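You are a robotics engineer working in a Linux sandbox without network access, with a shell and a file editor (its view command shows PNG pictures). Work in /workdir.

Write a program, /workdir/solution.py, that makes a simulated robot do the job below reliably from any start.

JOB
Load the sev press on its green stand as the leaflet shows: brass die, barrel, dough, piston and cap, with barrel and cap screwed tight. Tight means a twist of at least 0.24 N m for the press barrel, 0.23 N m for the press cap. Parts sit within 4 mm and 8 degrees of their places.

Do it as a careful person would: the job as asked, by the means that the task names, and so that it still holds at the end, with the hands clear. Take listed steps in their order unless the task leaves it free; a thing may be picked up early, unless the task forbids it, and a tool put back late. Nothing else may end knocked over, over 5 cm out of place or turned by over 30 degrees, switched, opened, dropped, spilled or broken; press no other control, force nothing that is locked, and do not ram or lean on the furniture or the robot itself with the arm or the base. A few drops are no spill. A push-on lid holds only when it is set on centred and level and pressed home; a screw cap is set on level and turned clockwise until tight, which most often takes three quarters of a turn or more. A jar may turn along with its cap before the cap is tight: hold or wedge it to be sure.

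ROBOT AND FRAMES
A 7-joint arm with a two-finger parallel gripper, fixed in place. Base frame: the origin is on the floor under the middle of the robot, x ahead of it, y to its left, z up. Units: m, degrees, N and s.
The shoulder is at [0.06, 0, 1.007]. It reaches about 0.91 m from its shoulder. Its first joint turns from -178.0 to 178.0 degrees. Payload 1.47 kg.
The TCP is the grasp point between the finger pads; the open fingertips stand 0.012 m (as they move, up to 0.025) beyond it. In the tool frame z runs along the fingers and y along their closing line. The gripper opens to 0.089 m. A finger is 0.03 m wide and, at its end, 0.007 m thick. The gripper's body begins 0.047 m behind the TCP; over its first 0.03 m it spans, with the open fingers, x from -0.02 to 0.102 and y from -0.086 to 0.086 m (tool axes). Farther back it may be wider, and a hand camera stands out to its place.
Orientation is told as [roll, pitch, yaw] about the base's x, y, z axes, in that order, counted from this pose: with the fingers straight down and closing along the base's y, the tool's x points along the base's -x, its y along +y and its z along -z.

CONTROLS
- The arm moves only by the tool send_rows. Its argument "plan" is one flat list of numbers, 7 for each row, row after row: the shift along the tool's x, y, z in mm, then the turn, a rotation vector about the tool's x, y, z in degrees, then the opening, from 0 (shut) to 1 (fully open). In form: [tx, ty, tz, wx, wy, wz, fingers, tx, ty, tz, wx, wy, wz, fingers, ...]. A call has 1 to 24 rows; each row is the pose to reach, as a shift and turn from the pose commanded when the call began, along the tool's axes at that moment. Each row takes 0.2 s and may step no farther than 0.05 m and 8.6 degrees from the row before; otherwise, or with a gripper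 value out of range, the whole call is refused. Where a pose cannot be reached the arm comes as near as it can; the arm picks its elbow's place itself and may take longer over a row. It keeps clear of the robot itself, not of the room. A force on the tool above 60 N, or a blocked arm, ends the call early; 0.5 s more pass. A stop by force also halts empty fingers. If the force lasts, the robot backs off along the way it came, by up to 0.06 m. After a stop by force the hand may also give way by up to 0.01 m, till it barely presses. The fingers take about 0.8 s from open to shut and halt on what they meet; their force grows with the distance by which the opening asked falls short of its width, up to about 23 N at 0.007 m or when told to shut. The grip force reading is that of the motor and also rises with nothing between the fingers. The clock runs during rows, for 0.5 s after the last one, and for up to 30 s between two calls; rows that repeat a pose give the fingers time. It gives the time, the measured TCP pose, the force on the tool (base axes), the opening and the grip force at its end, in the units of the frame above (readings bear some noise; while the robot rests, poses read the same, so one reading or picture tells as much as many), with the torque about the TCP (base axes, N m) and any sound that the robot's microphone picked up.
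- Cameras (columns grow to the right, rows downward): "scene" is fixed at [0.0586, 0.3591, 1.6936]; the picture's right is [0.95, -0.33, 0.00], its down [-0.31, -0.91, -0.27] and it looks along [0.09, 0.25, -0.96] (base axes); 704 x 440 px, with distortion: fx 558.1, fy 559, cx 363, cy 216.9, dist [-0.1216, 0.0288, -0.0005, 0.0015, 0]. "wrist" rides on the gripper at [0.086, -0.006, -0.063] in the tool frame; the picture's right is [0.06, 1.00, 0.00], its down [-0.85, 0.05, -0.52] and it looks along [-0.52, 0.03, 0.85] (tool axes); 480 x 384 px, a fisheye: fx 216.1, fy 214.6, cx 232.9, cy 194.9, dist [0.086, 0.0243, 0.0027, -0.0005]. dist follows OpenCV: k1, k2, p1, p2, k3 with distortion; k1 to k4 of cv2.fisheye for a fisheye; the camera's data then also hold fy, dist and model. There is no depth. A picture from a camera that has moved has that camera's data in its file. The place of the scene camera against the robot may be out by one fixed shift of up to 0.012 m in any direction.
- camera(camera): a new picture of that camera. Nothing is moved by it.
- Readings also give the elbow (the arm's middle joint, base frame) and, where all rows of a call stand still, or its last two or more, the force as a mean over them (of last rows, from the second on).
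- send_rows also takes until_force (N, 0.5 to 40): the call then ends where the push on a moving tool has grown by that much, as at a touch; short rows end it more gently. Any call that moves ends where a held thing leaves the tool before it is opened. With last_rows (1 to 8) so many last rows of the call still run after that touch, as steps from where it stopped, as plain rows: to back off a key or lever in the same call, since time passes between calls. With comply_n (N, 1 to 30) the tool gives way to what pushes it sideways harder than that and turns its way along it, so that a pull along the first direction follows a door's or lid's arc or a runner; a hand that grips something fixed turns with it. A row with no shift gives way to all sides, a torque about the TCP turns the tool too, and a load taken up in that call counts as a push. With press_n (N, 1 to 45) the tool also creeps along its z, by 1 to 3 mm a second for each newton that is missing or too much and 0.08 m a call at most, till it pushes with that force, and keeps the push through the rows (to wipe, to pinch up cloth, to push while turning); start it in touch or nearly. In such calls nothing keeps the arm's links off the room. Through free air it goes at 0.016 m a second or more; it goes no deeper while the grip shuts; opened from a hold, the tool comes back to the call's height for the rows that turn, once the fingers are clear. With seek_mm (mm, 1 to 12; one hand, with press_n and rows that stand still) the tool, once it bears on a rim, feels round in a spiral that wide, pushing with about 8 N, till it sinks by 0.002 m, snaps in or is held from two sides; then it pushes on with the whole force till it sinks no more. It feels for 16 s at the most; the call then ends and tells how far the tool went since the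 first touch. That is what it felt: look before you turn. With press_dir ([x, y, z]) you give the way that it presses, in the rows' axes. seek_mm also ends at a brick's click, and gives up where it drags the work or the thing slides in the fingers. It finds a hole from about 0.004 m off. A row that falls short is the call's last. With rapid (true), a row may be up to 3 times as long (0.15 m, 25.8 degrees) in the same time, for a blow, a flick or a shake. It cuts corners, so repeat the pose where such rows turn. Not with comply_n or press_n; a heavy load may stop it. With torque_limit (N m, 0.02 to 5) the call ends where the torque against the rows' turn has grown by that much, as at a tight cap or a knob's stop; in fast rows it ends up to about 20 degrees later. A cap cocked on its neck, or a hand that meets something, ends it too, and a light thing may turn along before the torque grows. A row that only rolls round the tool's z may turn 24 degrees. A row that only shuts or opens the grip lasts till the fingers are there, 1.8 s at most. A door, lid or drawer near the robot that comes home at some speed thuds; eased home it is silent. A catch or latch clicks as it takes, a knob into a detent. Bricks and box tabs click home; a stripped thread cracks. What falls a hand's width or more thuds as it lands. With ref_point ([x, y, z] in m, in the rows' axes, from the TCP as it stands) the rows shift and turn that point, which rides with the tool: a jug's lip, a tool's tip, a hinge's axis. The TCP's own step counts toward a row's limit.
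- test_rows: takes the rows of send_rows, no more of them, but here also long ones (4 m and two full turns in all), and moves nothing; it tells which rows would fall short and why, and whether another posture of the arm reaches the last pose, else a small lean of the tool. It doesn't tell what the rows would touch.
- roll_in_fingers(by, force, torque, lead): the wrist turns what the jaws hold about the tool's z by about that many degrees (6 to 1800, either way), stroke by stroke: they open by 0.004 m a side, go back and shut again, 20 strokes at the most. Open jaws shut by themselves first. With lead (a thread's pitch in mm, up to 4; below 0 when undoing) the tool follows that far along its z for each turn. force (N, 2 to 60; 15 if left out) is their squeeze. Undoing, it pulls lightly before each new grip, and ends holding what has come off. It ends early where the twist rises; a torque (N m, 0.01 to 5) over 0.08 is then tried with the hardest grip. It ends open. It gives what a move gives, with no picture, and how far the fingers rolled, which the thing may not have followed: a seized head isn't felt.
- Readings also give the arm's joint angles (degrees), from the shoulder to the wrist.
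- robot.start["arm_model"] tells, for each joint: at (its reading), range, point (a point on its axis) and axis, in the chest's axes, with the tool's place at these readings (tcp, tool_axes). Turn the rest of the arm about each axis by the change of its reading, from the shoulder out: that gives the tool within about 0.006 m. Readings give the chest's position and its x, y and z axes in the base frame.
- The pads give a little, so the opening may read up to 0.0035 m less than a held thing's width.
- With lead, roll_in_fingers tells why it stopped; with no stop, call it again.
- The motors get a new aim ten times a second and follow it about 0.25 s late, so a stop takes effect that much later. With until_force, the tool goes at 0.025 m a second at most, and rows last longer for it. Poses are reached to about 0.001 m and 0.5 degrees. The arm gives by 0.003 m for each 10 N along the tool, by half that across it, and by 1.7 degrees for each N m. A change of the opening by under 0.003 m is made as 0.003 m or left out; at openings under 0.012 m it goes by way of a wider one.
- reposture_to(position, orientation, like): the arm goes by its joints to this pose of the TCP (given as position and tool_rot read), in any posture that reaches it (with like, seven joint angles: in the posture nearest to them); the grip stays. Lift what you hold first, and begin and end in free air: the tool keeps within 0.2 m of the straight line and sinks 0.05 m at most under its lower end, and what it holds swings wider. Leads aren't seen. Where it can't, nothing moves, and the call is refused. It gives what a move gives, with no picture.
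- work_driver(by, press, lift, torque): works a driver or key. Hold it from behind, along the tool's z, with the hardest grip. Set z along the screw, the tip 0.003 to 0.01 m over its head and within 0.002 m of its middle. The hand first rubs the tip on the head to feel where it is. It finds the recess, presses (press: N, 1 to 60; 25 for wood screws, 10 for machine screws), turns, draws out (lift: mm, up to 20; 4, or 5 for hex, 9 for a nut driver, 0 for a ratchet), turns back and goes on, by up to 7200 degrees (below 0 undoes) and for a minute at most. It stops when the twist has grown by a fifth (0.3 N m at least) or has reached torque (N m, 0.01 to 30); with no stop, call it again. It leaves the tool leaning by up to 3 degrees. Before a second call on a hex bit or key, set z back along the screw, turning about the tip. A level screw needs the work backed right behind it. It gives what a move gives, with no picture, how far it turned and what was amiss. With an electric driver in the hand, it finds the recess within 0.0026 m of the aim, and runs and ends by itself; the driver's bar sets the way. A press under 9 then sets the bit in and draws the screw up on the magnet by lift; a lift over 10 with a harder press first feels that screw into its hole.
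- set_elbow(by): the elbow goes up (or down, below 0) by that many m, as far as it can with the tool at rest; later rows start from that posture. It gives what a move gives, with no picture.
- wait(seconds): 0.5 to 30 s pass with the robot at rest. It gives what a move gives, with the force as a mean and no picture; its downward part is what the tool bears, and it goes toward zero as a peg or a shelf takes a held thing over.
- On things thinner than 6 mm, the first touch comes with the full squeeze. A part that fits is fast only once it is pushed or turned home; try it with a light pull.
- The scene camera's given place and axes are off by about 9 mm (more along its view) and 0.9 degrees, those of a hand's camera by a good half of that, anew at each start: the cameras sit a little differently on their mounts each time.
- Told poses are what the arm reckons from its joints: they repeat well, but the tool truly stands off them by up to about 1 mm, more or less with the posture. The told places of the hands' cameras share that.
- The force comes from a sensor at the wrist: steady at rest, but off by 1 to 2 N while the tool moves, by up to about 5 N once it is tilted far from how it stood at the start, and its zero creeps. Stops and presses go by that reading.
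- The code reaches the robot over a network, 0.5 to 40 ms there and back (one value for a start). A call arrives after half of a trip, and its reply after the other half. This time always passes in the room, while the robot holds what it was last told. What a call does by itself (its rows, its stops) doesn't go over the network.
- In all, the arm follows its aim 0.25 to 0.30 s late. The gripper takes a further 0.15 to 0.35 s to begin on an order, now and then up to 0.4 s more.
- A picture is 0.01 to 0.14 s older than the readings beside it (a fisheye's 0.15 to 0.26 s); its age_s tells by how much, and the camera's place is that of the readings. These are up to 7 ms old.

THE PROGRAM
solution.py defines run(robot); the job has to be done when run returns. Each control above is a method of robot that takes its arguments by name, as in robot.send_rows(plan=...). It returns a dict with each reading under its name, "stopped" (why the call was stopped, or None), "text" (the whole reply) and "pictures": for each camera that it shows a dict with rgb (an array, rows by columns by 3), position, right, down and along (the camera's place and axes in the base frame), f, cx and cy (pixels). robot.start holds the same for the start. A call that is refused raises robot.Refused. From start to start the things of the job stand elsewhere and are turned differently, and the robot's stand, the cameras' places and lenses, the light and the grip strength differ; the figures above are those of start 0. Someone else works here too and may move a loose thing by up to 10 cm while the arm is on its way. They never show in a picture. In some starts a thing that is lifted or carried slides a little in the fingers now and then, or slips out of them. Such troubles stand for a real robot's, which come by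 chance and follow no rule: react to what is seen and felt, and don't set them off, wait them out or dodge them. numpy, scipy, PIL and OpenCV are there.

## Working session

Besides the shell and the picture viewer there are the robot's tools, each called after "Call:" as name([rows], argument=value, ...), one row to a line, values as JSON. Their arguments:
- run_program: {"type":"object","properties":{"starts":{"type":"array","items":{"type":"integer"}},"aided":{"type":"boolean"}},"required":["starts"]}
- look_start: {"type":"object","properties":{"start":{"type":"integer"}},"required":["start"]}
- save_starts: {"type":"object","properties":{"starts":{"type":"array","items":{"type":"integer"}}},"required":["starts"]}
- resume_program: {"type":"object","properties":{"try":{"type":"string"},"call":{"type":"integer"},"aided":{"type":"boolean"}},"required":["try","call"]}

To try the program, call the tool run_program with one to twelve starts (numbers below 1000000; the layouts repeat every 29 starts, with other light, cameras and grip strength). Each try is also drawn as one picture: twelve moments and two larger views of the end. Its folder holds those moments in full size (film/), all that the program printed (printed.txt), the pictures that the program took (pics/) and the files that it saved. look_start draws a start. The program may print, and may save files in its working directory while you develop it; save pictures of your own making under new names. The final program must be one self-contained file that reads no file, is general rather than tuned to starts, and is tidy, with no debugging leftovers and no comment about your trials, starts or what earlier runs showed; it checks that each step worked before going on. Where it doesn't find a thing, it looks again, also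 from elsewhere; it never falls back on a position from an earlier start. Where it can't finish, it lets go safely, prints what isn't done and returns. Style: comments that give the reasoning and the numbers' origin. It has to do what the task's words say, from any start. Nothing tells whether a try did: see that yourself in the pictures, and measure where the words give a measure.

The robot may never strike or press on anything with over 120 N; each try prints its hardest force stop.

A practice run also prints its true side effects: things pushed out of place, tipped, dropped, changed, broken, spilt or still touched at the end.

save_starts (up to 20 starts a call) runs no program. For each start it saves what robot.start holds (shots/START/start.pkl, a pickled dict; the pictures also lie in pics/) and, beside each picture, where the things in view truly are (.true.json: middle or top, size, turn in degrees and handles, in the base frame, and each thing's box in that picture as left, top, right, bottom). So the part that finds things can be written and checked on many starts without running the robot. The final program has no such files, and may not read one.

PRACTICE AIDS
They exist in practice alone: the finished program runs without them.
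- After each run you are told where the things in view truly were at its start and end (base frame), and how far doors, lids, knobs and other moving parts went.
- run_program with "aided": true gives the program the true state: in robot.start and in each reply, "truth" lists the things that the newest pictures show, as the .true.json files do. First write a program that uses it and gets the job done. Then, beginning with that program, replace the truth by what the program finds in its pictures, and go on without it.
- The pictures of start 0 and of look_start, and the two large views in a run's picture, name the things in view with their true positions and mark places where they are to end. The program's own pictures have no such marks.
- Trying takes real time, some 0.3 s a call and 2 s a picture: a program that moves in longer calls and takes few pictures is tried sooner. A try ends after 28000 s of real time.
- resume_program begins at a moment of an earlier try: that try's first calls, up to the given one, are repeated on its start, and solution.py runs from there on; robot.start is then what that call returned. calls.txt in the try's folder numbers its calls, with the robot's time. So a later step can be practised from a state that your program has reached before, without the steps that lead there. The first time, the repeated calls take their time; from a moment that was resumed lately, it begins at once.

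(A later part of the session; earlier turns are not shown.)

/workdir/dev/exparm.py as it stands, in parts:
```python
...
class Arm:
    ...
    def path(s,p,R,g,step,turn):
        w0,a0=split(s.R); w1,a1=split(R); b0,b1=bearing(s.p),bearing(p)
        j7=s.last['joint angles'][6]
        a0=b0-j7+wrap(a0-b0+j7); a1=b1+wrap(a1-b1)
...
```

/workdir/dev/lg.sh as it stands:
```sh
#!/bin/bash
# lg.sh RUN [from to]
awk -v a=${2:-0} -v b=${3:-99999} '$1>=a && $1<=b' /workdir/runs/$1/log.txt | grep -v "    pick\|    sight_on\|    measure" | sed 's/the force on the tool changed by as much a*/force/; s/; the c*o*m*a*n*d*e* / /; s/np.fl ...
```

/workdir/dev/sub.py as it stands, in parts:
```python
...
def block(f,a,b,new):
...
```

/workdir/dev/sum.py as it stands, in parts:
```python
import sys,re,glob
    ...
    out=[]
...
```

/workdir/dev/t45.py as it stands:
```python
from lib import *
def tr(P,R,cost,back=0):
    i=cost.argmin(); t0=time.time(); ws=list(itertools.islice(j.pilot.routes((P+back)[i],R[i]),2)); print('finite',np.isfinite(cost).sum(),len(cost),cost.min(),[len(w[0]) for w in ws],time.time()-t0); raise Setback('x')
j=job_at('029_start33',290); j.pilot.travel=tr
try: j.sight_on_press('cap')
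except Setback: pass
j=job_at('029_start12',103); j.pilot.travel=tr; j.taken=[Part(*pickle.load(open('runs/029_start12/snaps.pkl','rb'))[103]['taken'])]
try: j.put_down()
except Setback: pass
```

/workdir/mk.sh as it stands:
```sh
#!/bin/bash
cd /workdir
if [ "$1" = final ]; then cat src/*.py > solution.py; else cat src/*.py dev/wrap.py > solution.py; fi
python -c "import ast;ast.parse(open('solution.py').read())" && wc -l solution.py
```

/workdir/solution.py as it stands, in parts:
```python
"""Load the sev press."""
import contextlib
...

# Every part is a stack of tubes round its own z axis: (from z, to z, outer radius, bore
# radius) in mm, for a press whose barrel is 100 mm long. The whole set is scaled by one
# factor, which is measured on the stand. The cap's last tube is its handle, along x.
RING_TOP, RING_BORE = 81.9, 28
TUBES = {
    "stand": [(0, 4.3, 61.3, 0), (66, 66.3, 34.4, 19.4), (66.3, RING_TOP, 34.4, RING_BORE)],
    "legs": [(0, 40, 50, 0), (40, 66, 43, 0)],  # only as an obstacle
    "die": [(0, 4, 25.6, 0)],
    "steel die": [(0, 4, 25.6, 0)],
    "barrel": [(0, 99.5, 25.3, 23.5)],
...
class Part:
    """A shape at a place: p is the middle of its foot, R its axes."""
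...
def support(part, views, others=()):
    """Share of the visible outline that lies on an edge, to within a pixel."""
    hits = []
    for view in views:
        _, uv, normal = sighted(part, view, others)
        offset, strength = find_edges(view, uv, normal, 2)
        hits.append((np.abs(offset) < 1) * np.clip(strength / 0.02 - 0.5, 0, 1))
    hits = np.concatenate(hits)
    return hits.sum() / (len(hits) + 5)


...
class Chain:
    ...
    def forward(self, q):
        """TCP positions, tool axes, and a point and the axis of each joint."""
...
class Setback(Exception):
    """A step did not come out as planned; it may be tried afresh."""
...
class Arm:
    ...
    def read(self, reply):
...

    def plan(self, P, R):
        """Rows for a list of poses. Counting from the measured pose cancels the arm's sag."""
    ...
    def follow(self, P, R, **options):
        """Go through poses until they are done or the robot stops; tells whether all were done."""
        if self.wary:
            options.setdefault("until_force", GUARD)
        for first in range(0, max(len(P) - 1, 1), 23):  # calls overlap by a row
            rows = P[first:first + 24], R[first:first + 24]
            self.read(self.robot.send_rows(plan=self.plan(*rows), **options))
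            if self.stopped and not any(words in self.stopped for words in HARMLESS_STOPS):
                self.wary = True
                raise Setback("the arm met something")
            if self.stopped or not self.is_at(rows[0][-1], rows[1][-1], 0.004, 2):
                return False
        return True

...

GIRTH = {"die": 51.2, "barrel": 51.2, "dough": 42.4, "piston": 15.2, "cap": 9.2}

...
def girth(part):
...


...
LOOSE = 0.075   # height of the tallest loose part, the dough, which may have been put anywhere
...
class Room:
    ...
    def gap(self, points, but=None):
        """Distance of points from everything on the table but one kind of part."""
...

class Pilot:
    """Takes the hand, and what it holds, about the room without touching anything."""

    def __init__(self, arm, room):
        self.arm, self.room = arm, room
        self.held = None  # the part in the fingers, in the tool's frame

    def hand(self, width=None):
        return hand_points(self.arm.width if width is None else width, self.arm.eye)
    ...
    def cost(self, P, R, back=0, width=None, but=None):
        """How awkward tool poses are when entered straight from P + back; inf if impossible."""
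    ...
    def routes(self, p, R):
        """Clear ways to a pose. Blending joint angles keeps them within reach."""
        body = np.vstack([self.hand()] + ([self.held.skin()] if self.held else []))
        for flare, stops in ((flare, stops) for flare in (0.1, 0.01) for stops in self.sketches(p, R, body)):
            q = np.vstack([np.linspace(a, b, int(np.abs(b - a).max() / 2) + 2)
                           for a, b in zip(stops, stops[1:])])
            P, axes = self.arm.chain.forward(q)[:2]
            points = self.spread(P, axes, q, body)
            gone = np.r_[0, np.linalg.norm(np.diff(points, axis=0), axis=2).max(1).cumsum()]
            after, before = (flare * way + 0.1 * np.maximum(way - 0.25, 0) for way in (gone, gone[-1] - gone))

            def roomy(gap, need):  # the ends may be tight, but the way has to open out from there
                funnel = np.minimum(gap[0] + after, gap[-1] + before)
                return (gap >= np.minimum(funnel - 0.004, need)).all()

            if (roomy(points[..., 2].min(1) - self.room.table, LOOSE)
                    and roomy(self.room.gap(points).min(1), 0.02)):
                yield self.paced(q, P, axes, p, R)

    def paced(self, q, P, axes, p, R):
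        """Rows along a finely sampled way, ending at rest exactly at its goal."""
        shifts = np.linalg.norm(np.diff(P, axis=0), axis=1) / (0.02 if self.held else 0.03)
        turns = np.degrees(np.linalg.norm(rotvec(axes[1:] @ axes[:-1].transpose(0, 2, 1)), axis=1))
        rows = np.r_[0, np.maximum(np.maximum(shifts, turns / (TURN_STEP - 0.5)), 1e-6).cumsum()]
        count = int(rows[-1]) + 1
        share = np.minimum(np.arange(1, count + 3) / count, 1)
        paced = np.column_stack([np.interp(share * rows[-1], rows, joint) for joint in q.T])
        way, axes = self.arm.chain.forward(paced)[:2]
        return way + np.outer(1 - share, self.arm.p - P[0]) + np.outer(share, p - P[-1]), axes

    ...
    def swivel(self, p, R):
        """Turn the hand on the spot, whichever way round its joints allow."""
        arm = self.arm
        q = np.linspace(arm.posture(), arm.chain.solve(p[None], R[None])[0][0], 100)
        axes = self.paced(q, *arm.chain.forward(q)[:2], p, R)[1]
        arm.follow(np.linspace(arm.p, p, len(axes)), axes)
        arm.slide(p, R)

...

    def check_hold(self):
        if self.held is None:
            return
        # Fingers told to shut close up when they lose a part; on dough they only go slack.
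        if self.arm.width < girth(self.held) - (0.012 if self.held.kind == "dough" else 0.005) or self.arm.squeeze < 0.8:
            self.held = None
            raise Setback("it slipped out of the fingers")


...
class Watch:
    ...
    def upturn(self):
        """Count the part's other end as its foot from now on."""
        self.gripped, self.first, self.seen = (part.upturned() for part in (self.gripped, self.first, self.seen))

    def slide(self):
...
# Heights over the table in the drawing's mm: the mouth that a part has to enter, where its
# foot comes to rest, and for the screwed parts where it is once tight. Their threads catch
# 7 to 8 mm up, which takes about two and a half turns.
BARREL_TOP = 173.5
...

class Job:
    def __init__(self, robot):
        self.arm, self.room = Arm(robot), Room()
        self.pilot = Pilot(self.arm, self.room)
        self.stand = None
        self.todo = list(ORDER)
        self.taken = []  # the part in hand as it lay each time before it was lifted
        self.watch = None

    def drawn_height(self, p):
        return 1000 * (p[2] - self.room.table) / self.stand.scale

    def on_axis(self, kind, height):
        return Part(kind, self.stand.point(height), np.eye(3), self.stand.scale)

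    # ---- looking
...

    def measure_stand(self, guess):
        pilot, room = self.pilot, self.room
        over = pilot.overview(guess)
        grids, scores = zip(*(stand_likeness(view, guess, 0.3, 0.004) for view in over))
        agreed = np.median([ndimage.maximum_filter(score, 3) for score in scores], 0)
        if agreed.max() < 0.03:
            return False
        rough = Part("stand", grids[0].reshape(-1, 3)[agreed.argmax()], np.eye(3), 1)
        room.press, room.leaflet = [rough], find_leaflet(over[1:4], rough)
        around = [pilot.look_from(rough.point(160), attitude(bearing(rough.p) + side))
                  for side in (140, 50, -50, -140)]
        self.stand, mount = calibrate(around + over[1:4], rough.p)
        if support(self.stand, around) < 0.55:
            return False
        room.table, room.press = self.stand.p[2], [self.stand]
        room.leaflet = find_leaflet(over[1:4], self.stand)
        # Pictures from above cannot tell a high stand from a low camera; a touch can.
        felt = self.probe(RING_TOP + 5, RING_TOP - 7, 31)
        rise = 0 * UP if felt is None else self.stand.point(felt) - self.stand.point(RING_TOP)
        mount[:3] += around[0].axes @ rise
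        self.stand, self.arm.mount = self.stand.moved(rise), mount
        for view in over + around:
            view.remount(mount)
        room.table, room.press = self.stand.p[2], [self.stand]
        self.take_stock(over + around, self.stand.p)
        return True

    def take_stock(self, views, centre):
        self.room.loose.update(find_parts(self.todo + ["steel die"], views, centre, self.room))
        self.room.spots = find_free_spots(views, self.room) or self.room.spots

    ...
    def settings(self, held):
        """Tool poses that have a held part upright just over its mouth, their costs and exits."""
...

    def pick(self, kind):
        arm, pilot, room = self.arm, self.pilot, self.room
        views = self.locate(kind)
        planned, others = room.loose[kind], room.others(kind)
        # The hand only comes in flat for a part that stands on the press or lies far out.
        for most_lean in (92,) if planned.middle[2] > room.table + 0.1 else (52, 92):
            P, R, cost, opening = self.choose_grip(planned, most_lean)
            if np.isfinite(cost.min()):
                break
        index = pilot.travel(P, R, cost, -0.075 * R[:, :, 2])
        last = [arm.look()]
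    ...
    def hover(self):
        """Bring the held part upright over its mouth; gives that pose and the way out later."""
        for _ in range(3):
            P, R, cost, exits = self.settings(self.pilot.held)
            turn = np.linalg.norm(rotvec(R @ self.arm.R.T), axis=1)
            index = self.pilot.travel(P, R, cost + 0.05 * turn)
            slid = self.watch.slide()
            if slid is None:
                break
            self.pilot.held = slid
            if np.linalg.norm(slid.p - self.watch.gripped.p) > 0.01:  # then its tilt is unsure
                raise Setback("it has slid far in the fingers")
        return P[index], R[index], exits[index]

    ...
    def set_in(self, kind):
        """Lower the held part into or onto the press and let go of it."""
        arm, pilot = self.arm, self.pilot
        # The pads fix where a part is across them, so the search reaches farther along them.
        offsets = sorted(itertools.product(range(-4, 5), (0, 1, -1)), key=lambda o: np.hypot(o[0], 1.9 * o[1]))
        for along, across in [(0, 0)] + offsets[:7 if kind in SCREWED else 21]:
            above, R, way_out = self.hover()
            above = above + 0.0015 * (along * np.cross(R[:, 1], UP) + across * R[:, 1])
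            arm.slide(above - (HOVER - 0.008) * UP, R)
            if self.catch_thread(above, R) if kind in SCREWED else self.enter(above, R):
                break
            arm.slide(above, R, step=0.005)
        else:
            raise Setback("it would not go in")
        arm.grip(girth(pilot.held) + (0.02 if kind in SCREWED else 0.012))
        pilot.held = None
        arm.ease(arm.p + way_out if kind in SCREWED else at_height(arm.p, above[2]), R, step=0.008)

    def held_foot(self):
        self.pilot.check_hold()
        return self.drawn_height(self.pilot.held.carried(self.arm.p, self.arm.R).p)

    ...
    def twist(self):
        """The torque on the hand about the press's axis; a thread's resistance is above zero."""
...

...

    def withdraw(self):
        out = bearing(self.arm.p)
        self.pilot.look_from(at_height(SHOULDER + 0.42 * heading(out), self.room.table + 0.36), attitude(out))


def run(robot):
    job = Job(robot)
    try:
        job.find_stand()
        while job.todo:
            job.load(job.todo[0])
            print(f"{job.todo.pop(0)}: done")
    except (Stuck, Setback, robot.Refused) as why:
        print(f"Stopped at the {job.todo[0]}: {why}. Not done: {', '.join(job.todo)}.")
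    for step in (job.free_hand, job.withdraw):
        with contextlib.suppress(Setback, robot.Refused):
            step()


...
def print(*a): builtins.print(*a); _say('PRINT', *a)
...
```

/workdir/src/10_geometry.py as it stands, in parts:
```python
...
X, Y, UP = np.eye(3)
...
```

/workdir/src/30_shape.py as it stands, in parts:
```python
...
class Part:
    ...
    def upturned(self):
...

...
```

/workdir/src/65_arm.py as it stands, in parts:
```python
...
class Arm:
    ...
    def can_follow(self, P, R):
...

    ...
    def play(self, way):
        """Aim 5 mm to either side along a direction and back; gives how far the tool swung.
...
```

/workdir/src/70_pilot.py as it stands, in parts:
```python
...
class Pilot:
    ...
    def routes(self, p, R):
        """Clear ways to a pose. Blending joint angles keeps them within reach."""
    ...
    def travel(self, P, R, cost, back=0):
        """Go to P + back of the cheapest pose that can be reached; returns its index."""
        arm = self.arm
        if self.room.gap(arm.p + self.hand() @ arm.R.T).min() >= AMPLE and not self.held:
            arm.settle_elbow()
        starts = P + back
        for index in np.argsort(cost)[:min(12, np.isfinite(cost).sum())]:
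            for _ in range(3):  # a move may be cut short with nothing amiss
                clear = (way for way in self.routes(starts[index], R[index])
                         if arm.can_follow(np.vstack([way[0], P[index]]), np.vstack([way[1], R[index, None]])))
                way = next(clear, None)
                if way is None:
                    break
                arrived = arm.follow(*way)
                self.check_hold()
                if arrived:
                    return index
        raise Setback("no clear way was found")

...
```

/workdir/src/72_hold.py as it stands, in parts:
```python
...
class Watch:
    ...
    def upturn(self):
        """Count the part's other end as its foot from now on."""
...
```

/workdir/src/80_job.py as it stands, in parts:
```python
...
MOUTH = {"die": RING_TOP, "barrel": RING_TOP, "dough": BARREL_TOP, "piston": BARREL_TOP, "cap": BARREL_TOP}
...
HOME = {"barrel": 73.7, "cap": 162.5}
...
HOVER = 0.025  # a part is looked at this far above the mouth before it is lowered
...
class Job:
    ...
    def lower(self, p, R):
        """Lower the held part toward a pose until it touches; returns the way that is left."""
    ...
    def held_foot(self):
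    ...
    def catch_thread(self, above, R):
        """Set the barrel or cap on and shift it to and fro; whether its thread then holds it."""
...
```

Call:
run_program(starts=[53,52,58,47,61,62], aided=true)

```text
start 53: the program ran to its end; ended at 800 s after 467 calls; force stops 0; side effects: none; picture: runs/039_start53/film.png
truly, at the start (base frame, m): 
truly, at the end (base frame, m): 
truly, parts that move: teal mailer right lid wing turns from 90 (shut) to 0 (open) degrees: 0 at the start, 0 to 0 on the way, 0 at the end; teal mailer right inner wall turns from 90 (shut) to 0 (open) degrees: 0 at the start, 0 to 0 on the way, 0 at the end
die: it slipped out of the fingers
die: it slipped out of the fingers
die: done
barrel: done
dough: the fingers missed it
dough: done
piston: done
cap: done

start 52: the program ran to its end; ended at 860 s after 490 calls; force stops 0; side effects: none; picture: runs/039_start52/film.png
truly, at the start (base frame, m): brass sev die middle [0.238, 0.679, 0.76], turned -148.0 degrees; gram flour dough middle [0.237, 0.461, 0.773], turned 52.0 degrees; press piston middle [0.3, 0.553, 0.754], turned 81.0 degrees; press barrel middle [0.302, 0.385, 0.766], turned 57.0 degrees; press cap middle [0.146, 0.49, 0.758], turned 88.0 degrees; dough saucer middle [0.392, 0.304, 0.742], turned 72.0 degrees
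truly, at the end (base frame, m): press barrel middle [0.399, 0.548, 0.871], turned -96.0 degrees; press cap middle [0.399, 0.548, 0.963], turned 80.0 degrees; dough saucer middle [0.392, 0.304, 0.742], turned 72.0 degrees; steel gathiya die middle [0.188, 0.599, 0.76], turned 56.0 degrees
truly, parts that move: teal mailer right inner wall turns from 90 (shut) to 0 (open) degrees: 0 at the start, 0 to 0 on the way, 0 at the end; teal mailer right front ear turns from 90 (shut) to 0 (open) degrees: -0 at the start, -0 to -0 on the way, -0 at the end; teal mailer right wall top turns from 90 (shut) to 0 (open) degrees: 0 at the start, 0 to 0 on the way, 0 at the end; teal mailer right outer wall turns from 90 (shut) to 0 (open) degrees: -0 at the start, -0 to -0 on the way, -0 at the end; teal mailer right back ear turns from 90 (shut) to 0 (open) degrees: 0 at the start, 0 to 0 on the way, 0 at the end; teal mailer front wall turns from 90 (shut) to 0 (open) degrees: 0 at the start, 0 to 0 on the way, 0 at the end
die: done
barrel: done
dough: it slipped out of the fingers
dough: done
piston: done
cap: done

start 58: the program ran to its end; ended at 740 s after 408 calls; force stops 0; side effects: none; picture: runs/039_start58/film.png
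truly, at the start (base frame, m): brass sev die middle [0.12, 0.636, 0.767], turned 32.0 degrees; gram flour dough middle [0.119, 0.51, 0.781], turned -71.0 degrees; press piston middle [0.039, 0.764, 0.762], turned 93.0 degrees; press barrel middle [0.344, 0.493, 0.773], turned -114.0 degrees; press cap middle [-0.01, 0.473, 0.755], turned 132.0 degrees; dough saucer middle [0.185, 0.372, 0.749], turned 72.0 degrees; steel gathiya die middle [0.061, 0.568, 0.767], turned 47.0 degrees; die rest middle [0.092, 0.602, 0.755], turned -43.0 degrees
truly, at the end (base frame, m): press barrel middle [0.231, 0.561, 0.879], turned -124.0 degrees; press cap middle [0.231, 0.561, 0.972], turned 143.0 degrees; dough saucer middle [0.185, 0.372, 0.749], turned 72.0 degrees; steel gathiya die middle [0.061, 0.568, 0.767], turned 47.0 degrees; die rest middle [0.092, 0.602, 0.755], turned -43.0 degrees
truly, parts that move: teal mailer right inner wall turns from 90 (shut) to 0 (open) degrees: 0 at the start, 0 to 0 on the way, 0 at the end; teal mailer right wall top turns from 90 (shut) to 0 (open) degrees: 0 at the start, 0 to 0 on the way, 0 at the end; teal mailer right front ear turns from 90 (shut) to 0 (open) degrees: -0 at the start, -0 to -0 on the way, -0 at the end; teal mailer right outer wall turns from 90 (shut) to 0 (open) degrees: -0 at the start, -0 to -0 on the way, -0 at the end; teal mailer right back ear turns from 90 (shut) to 0 (open) degrees: 0 at the start, 0 to 0 on the way, 0 at the end; teal mailer front wall turns from 90 (shut) to 0 (open) degrees: 0 at the start, 0 to 0 on the way, 0 at the end; teal mailer right lid wing turns from 90 (shut) to 0 (open) degrees: 0 at the start, 0 to 0 on the way, 0 at the end
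die: done
barrel: done
dough: done
piston: done
cap: done

start 47: the program ran to its end; ended at 745 s after 408 calls; force stops 0; side effects: none; picture: runs/039_start47/film.png
truly, at the start (base frame, m): brass sev die middle [0.482, 0.299, 0.76], turned -3.0 degrees; gram flour dough middle [0.627, 0.36, 0.772], turned 123.0 degrees; press piston middle [0.675, 0.292, 0.754], turned -96.0 degrees; press barrel middle [0.591, 0.1, 0.765], turned 111.0 degrees; press cap middle [0.614, 0.498, 0.757], turned 115.0 degrees; dough saucer middle [0.467, 0.171, 0.741], turned -28.0 degrees
truly, at the end (base frame, m): press barrel middle [0.577, 0.255, 0.869], turned -83.0 degrees; press cap middle [0.577, 0.255, 0.96], turned 56.0 degrees; dough saucer middle [0.467, 0.171, 0.741], turned -28.0 degrees; steel gathiya die middle [0.393, 0.311, 0.76], turned -6.0 degrees; die rest middle [0.436, 0.307, 0.748], turned -96.0 degrees
truly, parts that move: teal mailer right inner wall turns from 90 (shut) to 0 (open) degrees: 0 at the start, 0 to 0 on the way, 0 at the end; teal mailer right wall top turns from 90 (shut) to 0 (open) degrees: 0 at the start, 0 to 0 on the way, 0 at the end; teal mailer right front ear turns from 90 (shut) to 0 (open) degrees: -0 at the start, -0 to -0 on the way, -0 at the end; teal mailer right outer wall turns from 90 (shut) to 0 (open) degrees: -0 at the start, -0 to -0 on the way, -0 at the end; teal mailer right back ear turns from 90 (shut) to 0 (open) degrees: 0 at the start, 0 to 0 on the way, 0 at the end; teal mailer right lid wing turns from 90 (shut) to 0 (open) degrees: 0 at the start, 0 to 0 on the way, 0 at the end
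die: done
barrel: done
dough: done
piston: done
cap: done

start 61: the program ran to its end; ended at 656 s after 358 calls; force stops 0; side effects: none; picture: runs/039_start61/film.png
truly, at the start (base frame, m): brass sev die middle [0.276, 0.459, 0.777], turned -127.0 degrees; gram flour dough middle [0.446, 0.471, 0.787], turned -103.0 degrees; press piston middle [0.466, 0.298, 0.769], turned 96.0 degrees; press barrel middle [0.532, 0.413, 0.78], turned -94.0 degrees; press cap middle [0.379, 0.55, 0.773], turned 28.0 degrees; dough saucer middle [0.362, 0.172, 0.758], turned 55.0 degrees
truly, at the end (base frame, m): press cap middle [0.376, 0.425, 0.968], turned -78.0 degrees; steel gathiya die middle [0.197, 0.417, 0.777], turned 25.0 degrees; die rest middle [0.236, 0.435, 0.765], turned -65.0 degrees; dough saucer middle [0.362, 0.172, 0.758], turned 55.0 degrees
truly, parts that move: teal mailer right inner wall turns from 90 (shut) to 0 (open) degrees: 0 at the start, 0 to 0 on the way, 0 at the end; teal mailer right wall top turns from 90 (shut) to 0 (open) degrees: 0 at the start, 0 to 0 on the way, 0 at the end; teal mailer right outer wall turns from 90 (shut) to 0 (open) degrees: -0 at the start, -0 to -0 on the way, -0 at the end; teal mailer right back ear turns from 90 (shut) to 0 (open) degrees: 0 at the start, 0 to 0 on the way, 0 at the end; teal mailer right front ear turns from 90 (shut) to 0 (open) degrees: -0 at the start, -0 to -0 on the way, -0 at the end; teal mailer right lid wing turns from 90 (shut) to 0 (open) degrees: 0 at the start, 0 to 0 on the way, 0 at the end
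die: done
barrel: done
dough: done
piston: done
cap: done

start 62: the program ran to its end; ended at 858 s after 481 calls; force stops 0; side effects: none; picture: runs/039_start62/film.png
truly, at the start (base frame, m): brass sev die middle [0.74, 0.128, 0.77], turned -157.0 degrees; gram flour dough middle [0.394, -0.087, 0.78], turned 76.0 degrees; press piston middle [0.492, 0.052, 0.762], turned 77.0 degrees; press barrel middle [0.596, -0.113, 0.773], turned -120.0 degrees; press cap middle [0.715, -0.014, 0.765], turned 124.0 degrees; peanut chikki bar middle [0.554, 0.417, 0.755], turned -54.0 degrees; teal mailer right inner wall middle [0.474, 0.532, 0.747], turned to 0.0 degrees (shut 90.0, open 0.0); teal mailer right wall top middle [0.492, 0.561, 0.747], turned to 0.0 degrees (shut 90.0, open 0.0); teal mailer right outer wall middle [0.51, 0.591, 0.747], turned to -0.0 degrees (shut 90.0, open 0.0); teal mailer right front ear middle [0.441, 0.645, 0.747], turned to -0.0 degrees (shut 90.0, open 0.0); teal mailer right back ear middle [0.589, 0.555, 0.747], turned to 0.0 degrees (shut 90.0, open 0.0)
truly, at the end (base frame, m): press barrel middle [0.634, 0.05, 0.875], turned -3.0 degrees; press cap middle [0.634, 0.05, 0.965], turned -24.0 degrees; dough saucer middle [0.494, -0.092, 0.75], turned 6.0 degrees; steel gathiya die middle [0.652, 0.146, 0.77], turned -14.0 degrees; die rest middle [0.694, 0.135, 0.757], turned -104.0 degrees
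truly, parts that move: teal mailer right inner wall turns from 90 (shut) to 0 (open) degrees: 0 at the start, 0 to 0 on the way, 0 at the end; teal mailer right wall top turns from 90 (shut) to 0 (open) degrees: 0 at the start, 0 to 0 on the way, 0 at the end; teal mailer right outer wall turns from 90 (shut) to 0 (open) degrees: -0 at the start, -0 to -0 on the way, -0 at the end; teal mailer right front ear turns from 90 (shut) to 0 (open) degrees: -0 at the start, -0 to -0 on the way, -0 at the end; teal mailer right back ear turns from 90 (shut) to 0 (open) degrees: 0 at the start, 0 to 0 on the way, 0 at the end; teal mailer right lid wing turns from 90 (shut) to 0 (open) degrees: 0 at the start, 0 to 0 on the way, 0 at the end; teal mailer tuck flap turns from 90 (shut) to 0 (open) degrees: -0 at the start, -0 to -0 on the way, -0 at the end
die: done
barrel: no clear way was found
barrel: done
dough: done
piston: done
cap: done
```

```bash
cd /workdir && python dev/sum.py 039; grep " play " runs/039*/log.txt | sed 's/runs.039_//; s/.log.txt//'
```

```text
039_start47 p82.2 . in84 p73.9 | . in75 pl2.6 see75.2 p173.9 S2.3 . in83 pl0.0 see79.8 p181.1 T0.52 848° p173.9 | sq2.9 . in128 p139.7 | . in159 p170.8 | . in170 pl0.2 see170.0 T0.46 824° see162.8 | cpu43
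039_start52 p80.9 . in84 p73.9 | S3.0 . in82 pl1.5 see81.3 p180.4 T0.44 755° p174.4 | sq3.9 thud [it slipped out@190] pNone sq3.5 . in145 p140.2 | S4.2 . in155 p171.0 | S1.9 . in174 pl10.7 . in172 pl5.3 S4.4 . in172 pl3.3 S6.3 . in175 pl10.2 . in175 pl9.6 . in175 pl10.2 . in169 pl0.1 see170.3 T0.4 711° see164.1 | cpu62
039_start53 p82.3 [it slipped out@61] pNone thud [it slipped out@104] pNone . in84 p73.8 | S4.6 . in82 pl-0.0 see79.1 p180.0 T0.63 664° p174.4 | sq0.1 [the fingers missed@271] sq2.6 S2.4 . in130 p139.4 | . in159 p171.1 | . in169 pl0.1 see169.4 T0.53 640° see162.9 | cpu70
039_start58 p81.6 . in83 p73.7 | . in76 pl2.3 see76.7 p174.0 . in81 pl0.0 see80.4 p180.1 T0.63 762° p174.0 | sq3.6 S1.6 . in127 p139.0 | . in163 p170.4 | . in169 pl0.2 see169.3 T0.41 736° see162.8 | cpu39
039_start61 p82.0 . in84 p73.9 | . in82 pl-0.1 see82.2 p181.5 T0.43 850° p174.3 | sq3.1 . in126 p140.1 | . in160 p171.1 | . in171 pl0.1 see170.1 T0.4 829° see163.5 | cpu39
039_start62 p82.2 . in84 p73.8 | S2.0 S0.4 . in74 pl2.4 see74.6 p174.0 S1.9 . in81 pl8.5 in81 S5.6 [no clear way@162] PUT . in82 pl-0.0 see81.7 p180.9 T0.46 863° p173.9 | sq3.0 . in127 p139.2 | . in159 p170.9 | . in174 pl9.6 S3.3 . in169 pl0.2 see169.7 T0.55 838° see162.3 | cpu44
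start47:102  169 play 2.6 1.3/-3.9N -1.1/5.6N 1.5/-4.5N 0.2/0.5N dz -0.1
start47:153  254 play 0.0 0.0/-5.5N -0.0/6.4N 0.0/-6.0N 0.0/-1.0N dz 0.0
start47:336  594 play 0.2 0.1/-7.4N -0.1/8.3N 0.1/-7.2N 0.1/1.7N dz 0.1
start52:104  169 play 1.5 1.0/-6.5N -0.5/6.4N 1.1/-6.0N -0.2/0.7N dz 0.2
start52:337  592 play 10.7 6.3/0.9N -4.3/1.2N 6.4/1.5N 0.7/1.2N dz -0.3
start52:352  614 play 5.3 2.7/-3.5N -1.1/5.1N 4.3/-1.8N 0.8/1.6N dz -0.4
start52:366  636 play 3.3 1.7/-5.5N -0.8/5.4N 2.5/-4.2N 0.6/-0.0N dz -0.8
start52:383  660 play 10.2 4.5/0.1N -5.9/-0.2N 4.3/0.1N -0.5/0.1N dz 0.1
start52:398  682 play 9.6 4.6/-0.7N -5.5/-0.2N 4.1/-0.3N -0.9/-0.3N dz -0.5
start52:410  700 play 10.2 5.5/0.1N -4.9/0.1N 5.3/-0.2N 0.1/-0.2N dz -0.2
start52:421  718 play 0.1 0.0/-6.3N -0.1/9.1N 0.0/-6.7N -0.1/1.5N dz 0.0
start53:195  310 play -0.0 1.5/-3.7N 1.4/8.4N 1.4/-3.6N 1.4/2.9N dz -0.5
start53:407  684 play 0.1 0.1/-6.2N 0.0/6.9N 0.1/-6.8N 0.1/-0.5N dz 0.0
start58:103  169 play 2.3 1.6/-5.4N -0.8/6.0N 1.5/-5.3N 0.1/0.0N dz 0.1
start58:151  256 play 0.0 0.1/-6.3N 0.0/7.2N 0.0/-5.7N 0.0/-0.5N dz 0.0
start58:346  612 play 0.2 0.0/-11.8N -0.1/10.1N 0.1/-11.9N 0.0/-2.4N dz 0.0
start61:104  172 play -0.1 0.1/-5.3N 0.1/7.4N 0.0/-4.7N 0.0/2.0N dz 0.0
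start61:292  523 play 0.1 0.1/-7.1N 0.1/6.6N 0.1/-7.9N 0.1/-1.7N dz 0.0
start62:108  169 play 2.4 1.9/-4.9N -0.7/5.8N 1.7/-4.8N 0.3/0.7N dz 0.1
start62:158  257 play 8.5 5.0/-0.6N -3.8/0.6N 4.7/-0.8N 0.8/-0.2N dz 0.2
start62:198  330 play -0.0 0.0/-6.9N 0.0/7.2N -0.0/-6.4N 0.0/0.0N dz 0.0
start62:390  689 play 9.6 4.3/-1.5N -4.4/1.1N 5.2/0.3N 0.2/1.2N dz -0.2
start62:408  712 play 0.2 0.1/-11.6N 0.1/8.5N 0.2/-11.4N 0.3/-2.4N dz 0.0
```

```bash
cd /workdir && python - <<'E'
import sys; sys.path.insert(0,'dev'); from sub import *
block('80','    def catch_thread(self','    def put_down','''    def catch_thread(self, above, R):
        """Set the barrel or cap on and shift it to and fro; whether its thread then holds it."""
        kind = self.pilot.held.kind
        self.lower(above - (HOVER + 0.011) * UP, R)
        foot = self.held_foot()
        # The barrel's ends look alike, but only one takes the stand's thread; the other sinks in.
        if kind == "barrel" and foot < HOME[kind] + 4:
            self.pilot.held = self.pilot.held.upturned()
            self.watch.upturn()
            return False
        # Merely standing on the rim, it would follow the hand over 8 mm or more.
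        return HOME[kind] + 1.5 < foot < MOUTH[kind] + 6 and self.arm.play(np.cross(R[:, 1], UP)) < 0.006

''')
E
W=200 dev/lg.sh 039_start62 125 175 | grep -v "stop row"
```

```text
127 202 probe (174.0, 170.5) 
133 208 locate barrel [0.633 0.05 0.874] tilt 180 sup 0.68 v25 
133 208 choose_grip cost 1.80 slant 100 lean 80 cam 0.98 open 0.066 (4s)
142 228 pick w 0.0528 27.8 v27 0.18 0.18 (4s)
147 241 slide SLID 1.9 barrel [0.633 0.048 0.907] tilt 1 err [-0.1 -1.5 0.8]/0 w 0.0528 27.9 v28 0.76 
150 242 slide same barrel [0.634 0.049 0.908] tilt 0 err [-0.4 -0.6 0.9]/1 w 0.0528 27.8 v29 0.75 
154 249 held_foot 80.8 
158 257 play 8.5 5.0/-0.6N -3.8/0.6N 4.7/-0.8N 0.8/-0.2N dz 0.2
158 257 held_foot 81.0 
162 260 slide SLID 5.6 barrel [0.632 0.048 0.907] tilt 2 err [-0.5 -2. -0.1]/7 w 0.0528 27.5 v30 0.52 
162 260 PRINT barrel: no clear way was found
170 280 put_down 
```

```bash
cd /workdir && python - <<'E'
import sys; sys.path.insert(0,'dev'); from sub import *
sub('65','''            self.read(self.robot.send_rows(plan=self.plan(*rows), **options))
''','''            try:
                self.read(self.robot.send_rows(plan=self.plan(*rows), **options))
            except self.robot.Refused as why:
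                raise Setback("a move was refused") from why
''')
sub('80','except (Stuck, Setback, robot.Refused) as why:','except (Stuck, Setback) as why:')
sub('80','contextlib.suppress(Setback, robot.Refused)','contextlib.suppress(Setback)')
sub('80','''Their threads catch
# 7 to 8 mm up, which takes about two and a half turns.''','''Their threads catch
# up to 8 mm higher, so they take up to two and a half turns.''')
sub('00','"""Load the sev press."""','''"""Load the sev press on its stand: brass die, barrel, dough, piston and cap, in that order.

Seeing. The scene camera only spots the green stand. Everything else is measured with the
hand's camera, by laying the outline of a simple model on the edges in pictures taken from
several places. The stand is measured first: it gives the set's size, the table's height
and the camera's true mounting.

Moving. Each grip is chosen so that the arm can both take the part and set it in. Ways are
checked against models of the hand, the parts, the press and the leaflet.

Checking. A part is looked at again just before it is gripped and just before it is lowered.
A touch tells whether die, barrel, dough and piston are at their heights; barrel and cap are
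turned until the wrist feels the twist. A part that slips or is moved is sought and taken anew.

Units are m, degrees and N in the base frame, unless "the drawing's mm" are named: those
are sizes of the models in TUBES, which are multiplied by the set's measured scale.
"""''')
E
./mk.sh final; awk 'length>110{print FILENAME": "FNR": "length}' src/*.py; python -m pyflakes solution.py 2>&1 | head; python - <<'E'
import ast,re
s=open('/workdir/solution.py').read(); t=ast.parse(s)
names=[n.name for n in ast.walk(t) if isinstance(n,(ast.FunctionDef,ast.ClassDef))]+[x.id for n in t.body if isinstance(n,ast.Assign) for g in n.targets for x in ast.walk(g) if isinstance(x,ast.Name)]
print([n for n in names if len(re.findall(r'\b'+n+r'\b',s))<2])
for f in ast.walk(t):
    if isinstance(f,ast.FunctionDef):
        st={n.id for n in ast.walk(f) if isinstance(n,ast.Name) and isinstance(n.ctx,ast.Store)}|{a.arg for a in f.args.args}; ld={n.id for n in ast.walk(f) if isinstance(n,ast.Name) and isinstance(n.ctx,ast.Load)}
        if st-ld-{'_','self'}: print(f.name,st-ld-{'_','self'})
at={n.attr for n in ast.walk(t) if isinstance(n,ast.Attribute) and isinstance(n.ctx,ast.Store)}-{n.attr for n in ast.walk(t) if isinstance(n,ast.Attribute) and isinstance(n.ctx,ast.Load)}; print(at)
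E
```

```text
1734 solution.py
src/70_pilot.py: 139: 111
src/70_pilot.py: 197: 121
src/72_hold.py: 53: 113
src/80_job.py: 227: 111
python3.13: No module named pyflakes
[]
edge_layers {'layer'}
find_leaflet {'score'}
paced {'R'}
set()
```

```bash
cd /workdir && python - <<'E'
import sys; sys.path.insert(0,'dev'); from sub import *
sub('70','yield self.paced(q, P, axes, p, R)','yield self.paced(q, P, axes, p)')
sub('70','def paced(self, q, P, axes, p, R):','def paced(self, q, P, axes, p):')
sub('70','self.paced(q, *arm.chain.forward(q)[:2], p, R)[1]','self.paced(q, *arm.chain.forward(q)[:2], p)[1]')
block('70','''            gone = np.r_[0, np.linalg.norm(np.diff(points''','''    def paced(''','''            gone = np.r_[0, np.linalg.norm(np.diff(points, axis=0), axis=2).max(1).cumsum()]
            if (roomy(points[..., 2].min(1) - self.room.table, gone, flare, LOOSE)
                    and roomy(self.room.gap(points).min(1), gone, flare, 0.02)):
                yield self.paced(q, P, axes, p)

''')
sub('70','''class Pilot:''','''def roomy(gap, gone, flare, need):
    """Whether a way keeps the gap needed, given its gaps and the distances gone along it.

    Its ends may be tight, but from there it has to open out at the rate `flare`, and
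    briskly after 0.25 m.
    """
    after, before = (flare * way + 0.1 * np.maximum(way - 0.25, 0) for way in (gone, gone[-1] - gone))
    funnel = np.minimum(gap[0] + after, gap[-1] + before)
    return (gap >= np.minimum(funnel - 0.004, need)).all()


class Pilot:''')
sub('70','''        if self.arm.width < girth(self.held) - (0.012 if self.held.kind == "dough" else 0.005) or self.arm.squeeze < 0.8:
''','''        give = 0.012 if self.held.kind == "dough" else 0.005
        if self.arm.width < girth(self.held) - give or self.arm.squeeze < 0.8:
''')
sub('72','''        self.gripped, self.first, self.seen = (part.upturned() for part in (self.gripped, self.first, self.seen))
''','''        self.gripped, self.first, self.seen = map(Part.upturned, (self.gripped, self.first, self.seen))
''')
sub('80','''        offsets = sorted(itertools.product(range(-4, 5), (0, 1, -1)), key=lambda o: np.hypot(o[0], 1.9 * o[1]))
''','''        # Its steps of 1.5 mm are about the play that the parts have in the press.
        offsets = sorted(itertools.product(range(-4, 5), (0, 1, -1)),
                         key=lambda steps: np.hypot(steps[0], 1.9 * steps[1]))
''')
sub('80','''            P, R, cost, exits = self.settings(self.pilot.held)
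''','''            P, R, cost, exits = self.settings(self.pilot.held)
            if np.isinf(cost.min()):
                raise Setback("it needs another hold to go in")
''')
sub('30','''# Every part is a stack of tubes round its own z axis: (from z, to z, outer radius, bore
# radius) in mm, for a press whose barrel is 100 mm long. The whole set is scaled by one
# factor, which is measured on the stand. The cap's last tube is its handle, along x.''','''# The drawing. Every part is a stack of tubes round its own z axis: (from z, to z, outer radius,
# bore radius) in mm, as measured in close pictures and scaled to a barrel 100 mm long. Sets
# differ by one factor, which is measured on the stand. The cap's last tube is its handle, along x.''')
sub('30','''    """Share of the visible outline that lies on an edge, to within a pixel."""''','''    """Share of the visible outline that lies on an edge, to within a pixel.

    Chance edges bear out up to 0.4 of an outline, the part itself 0.55 or more.
    """''')
sub('68','''GIRTH = {''','''# Width between the pads, in the drawing's mm; the piston and the cap are held by their stems.
GIRTH = {''')
sub('80','''class Job:
''','''class Job:
    """Finds the press and loads it, part by part."""

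''')
sub('80','''    def drawn_height(self, p):
''','''    def drawn_height(self, p):
        """A point's height over the table in the drawing's mm."""
''')
sub('80','''    def on_axis(self, kind, height):
''','''    def on_axis(self, kind, height):
        """A part standing upright on the press's axis, its foot at a height of the drawing."""
''')
sub('80','''    def measure_stand(self, guess):
''','''    def measure_stand(self, guess):
        """Measure the stand and what lies round it; tells whether it is near the guess at all."""
''')
sub('80','''    def take_stock(self, views, centre):
''','''    def take_stock(self, views, centre):
        """Note the parts still to be loaded, the steel die (to keep clear of) and free spots."""
''')
sub('80','''    def pick(self, kind):
''','''    def pick(self, kind):
        """Find a part, make sure that it is still there, grip it and lift it."""
''')
sub('80','''    def held_foot(self):
''','''    def held_foot(self):
        """The height of the held part's foot in the drawing's mm."""
''')
sub('80','''    def withdraw(self):
''','''    def withdraw(self):
        """Leave the hand above the leaflet's height, between the robot and the press."""
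''')
sub('70','''    def check_hold(self):
''','''    def check_hold(self):
        """Raise a setback if the part that should be held is gone."""
''')
E
./mk.sh final; awk 'length>110{print FILENAME": "FNR": "length}' src/*.py; grep -n -i "trial\|start [0-9]\|open(\|pickle\|debug" solution.py
```

```text
1758 solution.py
src/70_pilot.py: 144: 111
```

```bash
cd /workdir && python - <<'E'
import sys; sys.path.insert(0,'dev'); from sub import *
sub('70','''                clear = (way for way in self.routes(starts[index], R[index])
                         if arm.can_follow(np.vstack([way[0], P[index]]), np.vstack([way[1], R[index, None]])))
''','''                clear = ((places, axes) for places, axes in self.routes(starts[index], R[index])
                         if arm.can_follow(np.r_[places, P[index, None]], np.r_[axes, R[index, None]]))
''')
E
./mk.sh; python dev/t45.py; python -c "
import numpy as np; print(np.r_[np.zeros((4,3,3)),np.zeros((5,3,3))[2,None]].shape, np.r_[np.zeros((4,3)),np.zeros((5,3))[2,None]].shape)"
```

```text
1864 solution.py
finite 166 180 1.8136688313625073 [18, 23] 0.2301955223083496
finite 2 452 6.002492159774567 [31, 33] 0.11104345321655273
(5, 3, 3) (5, 3)
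```

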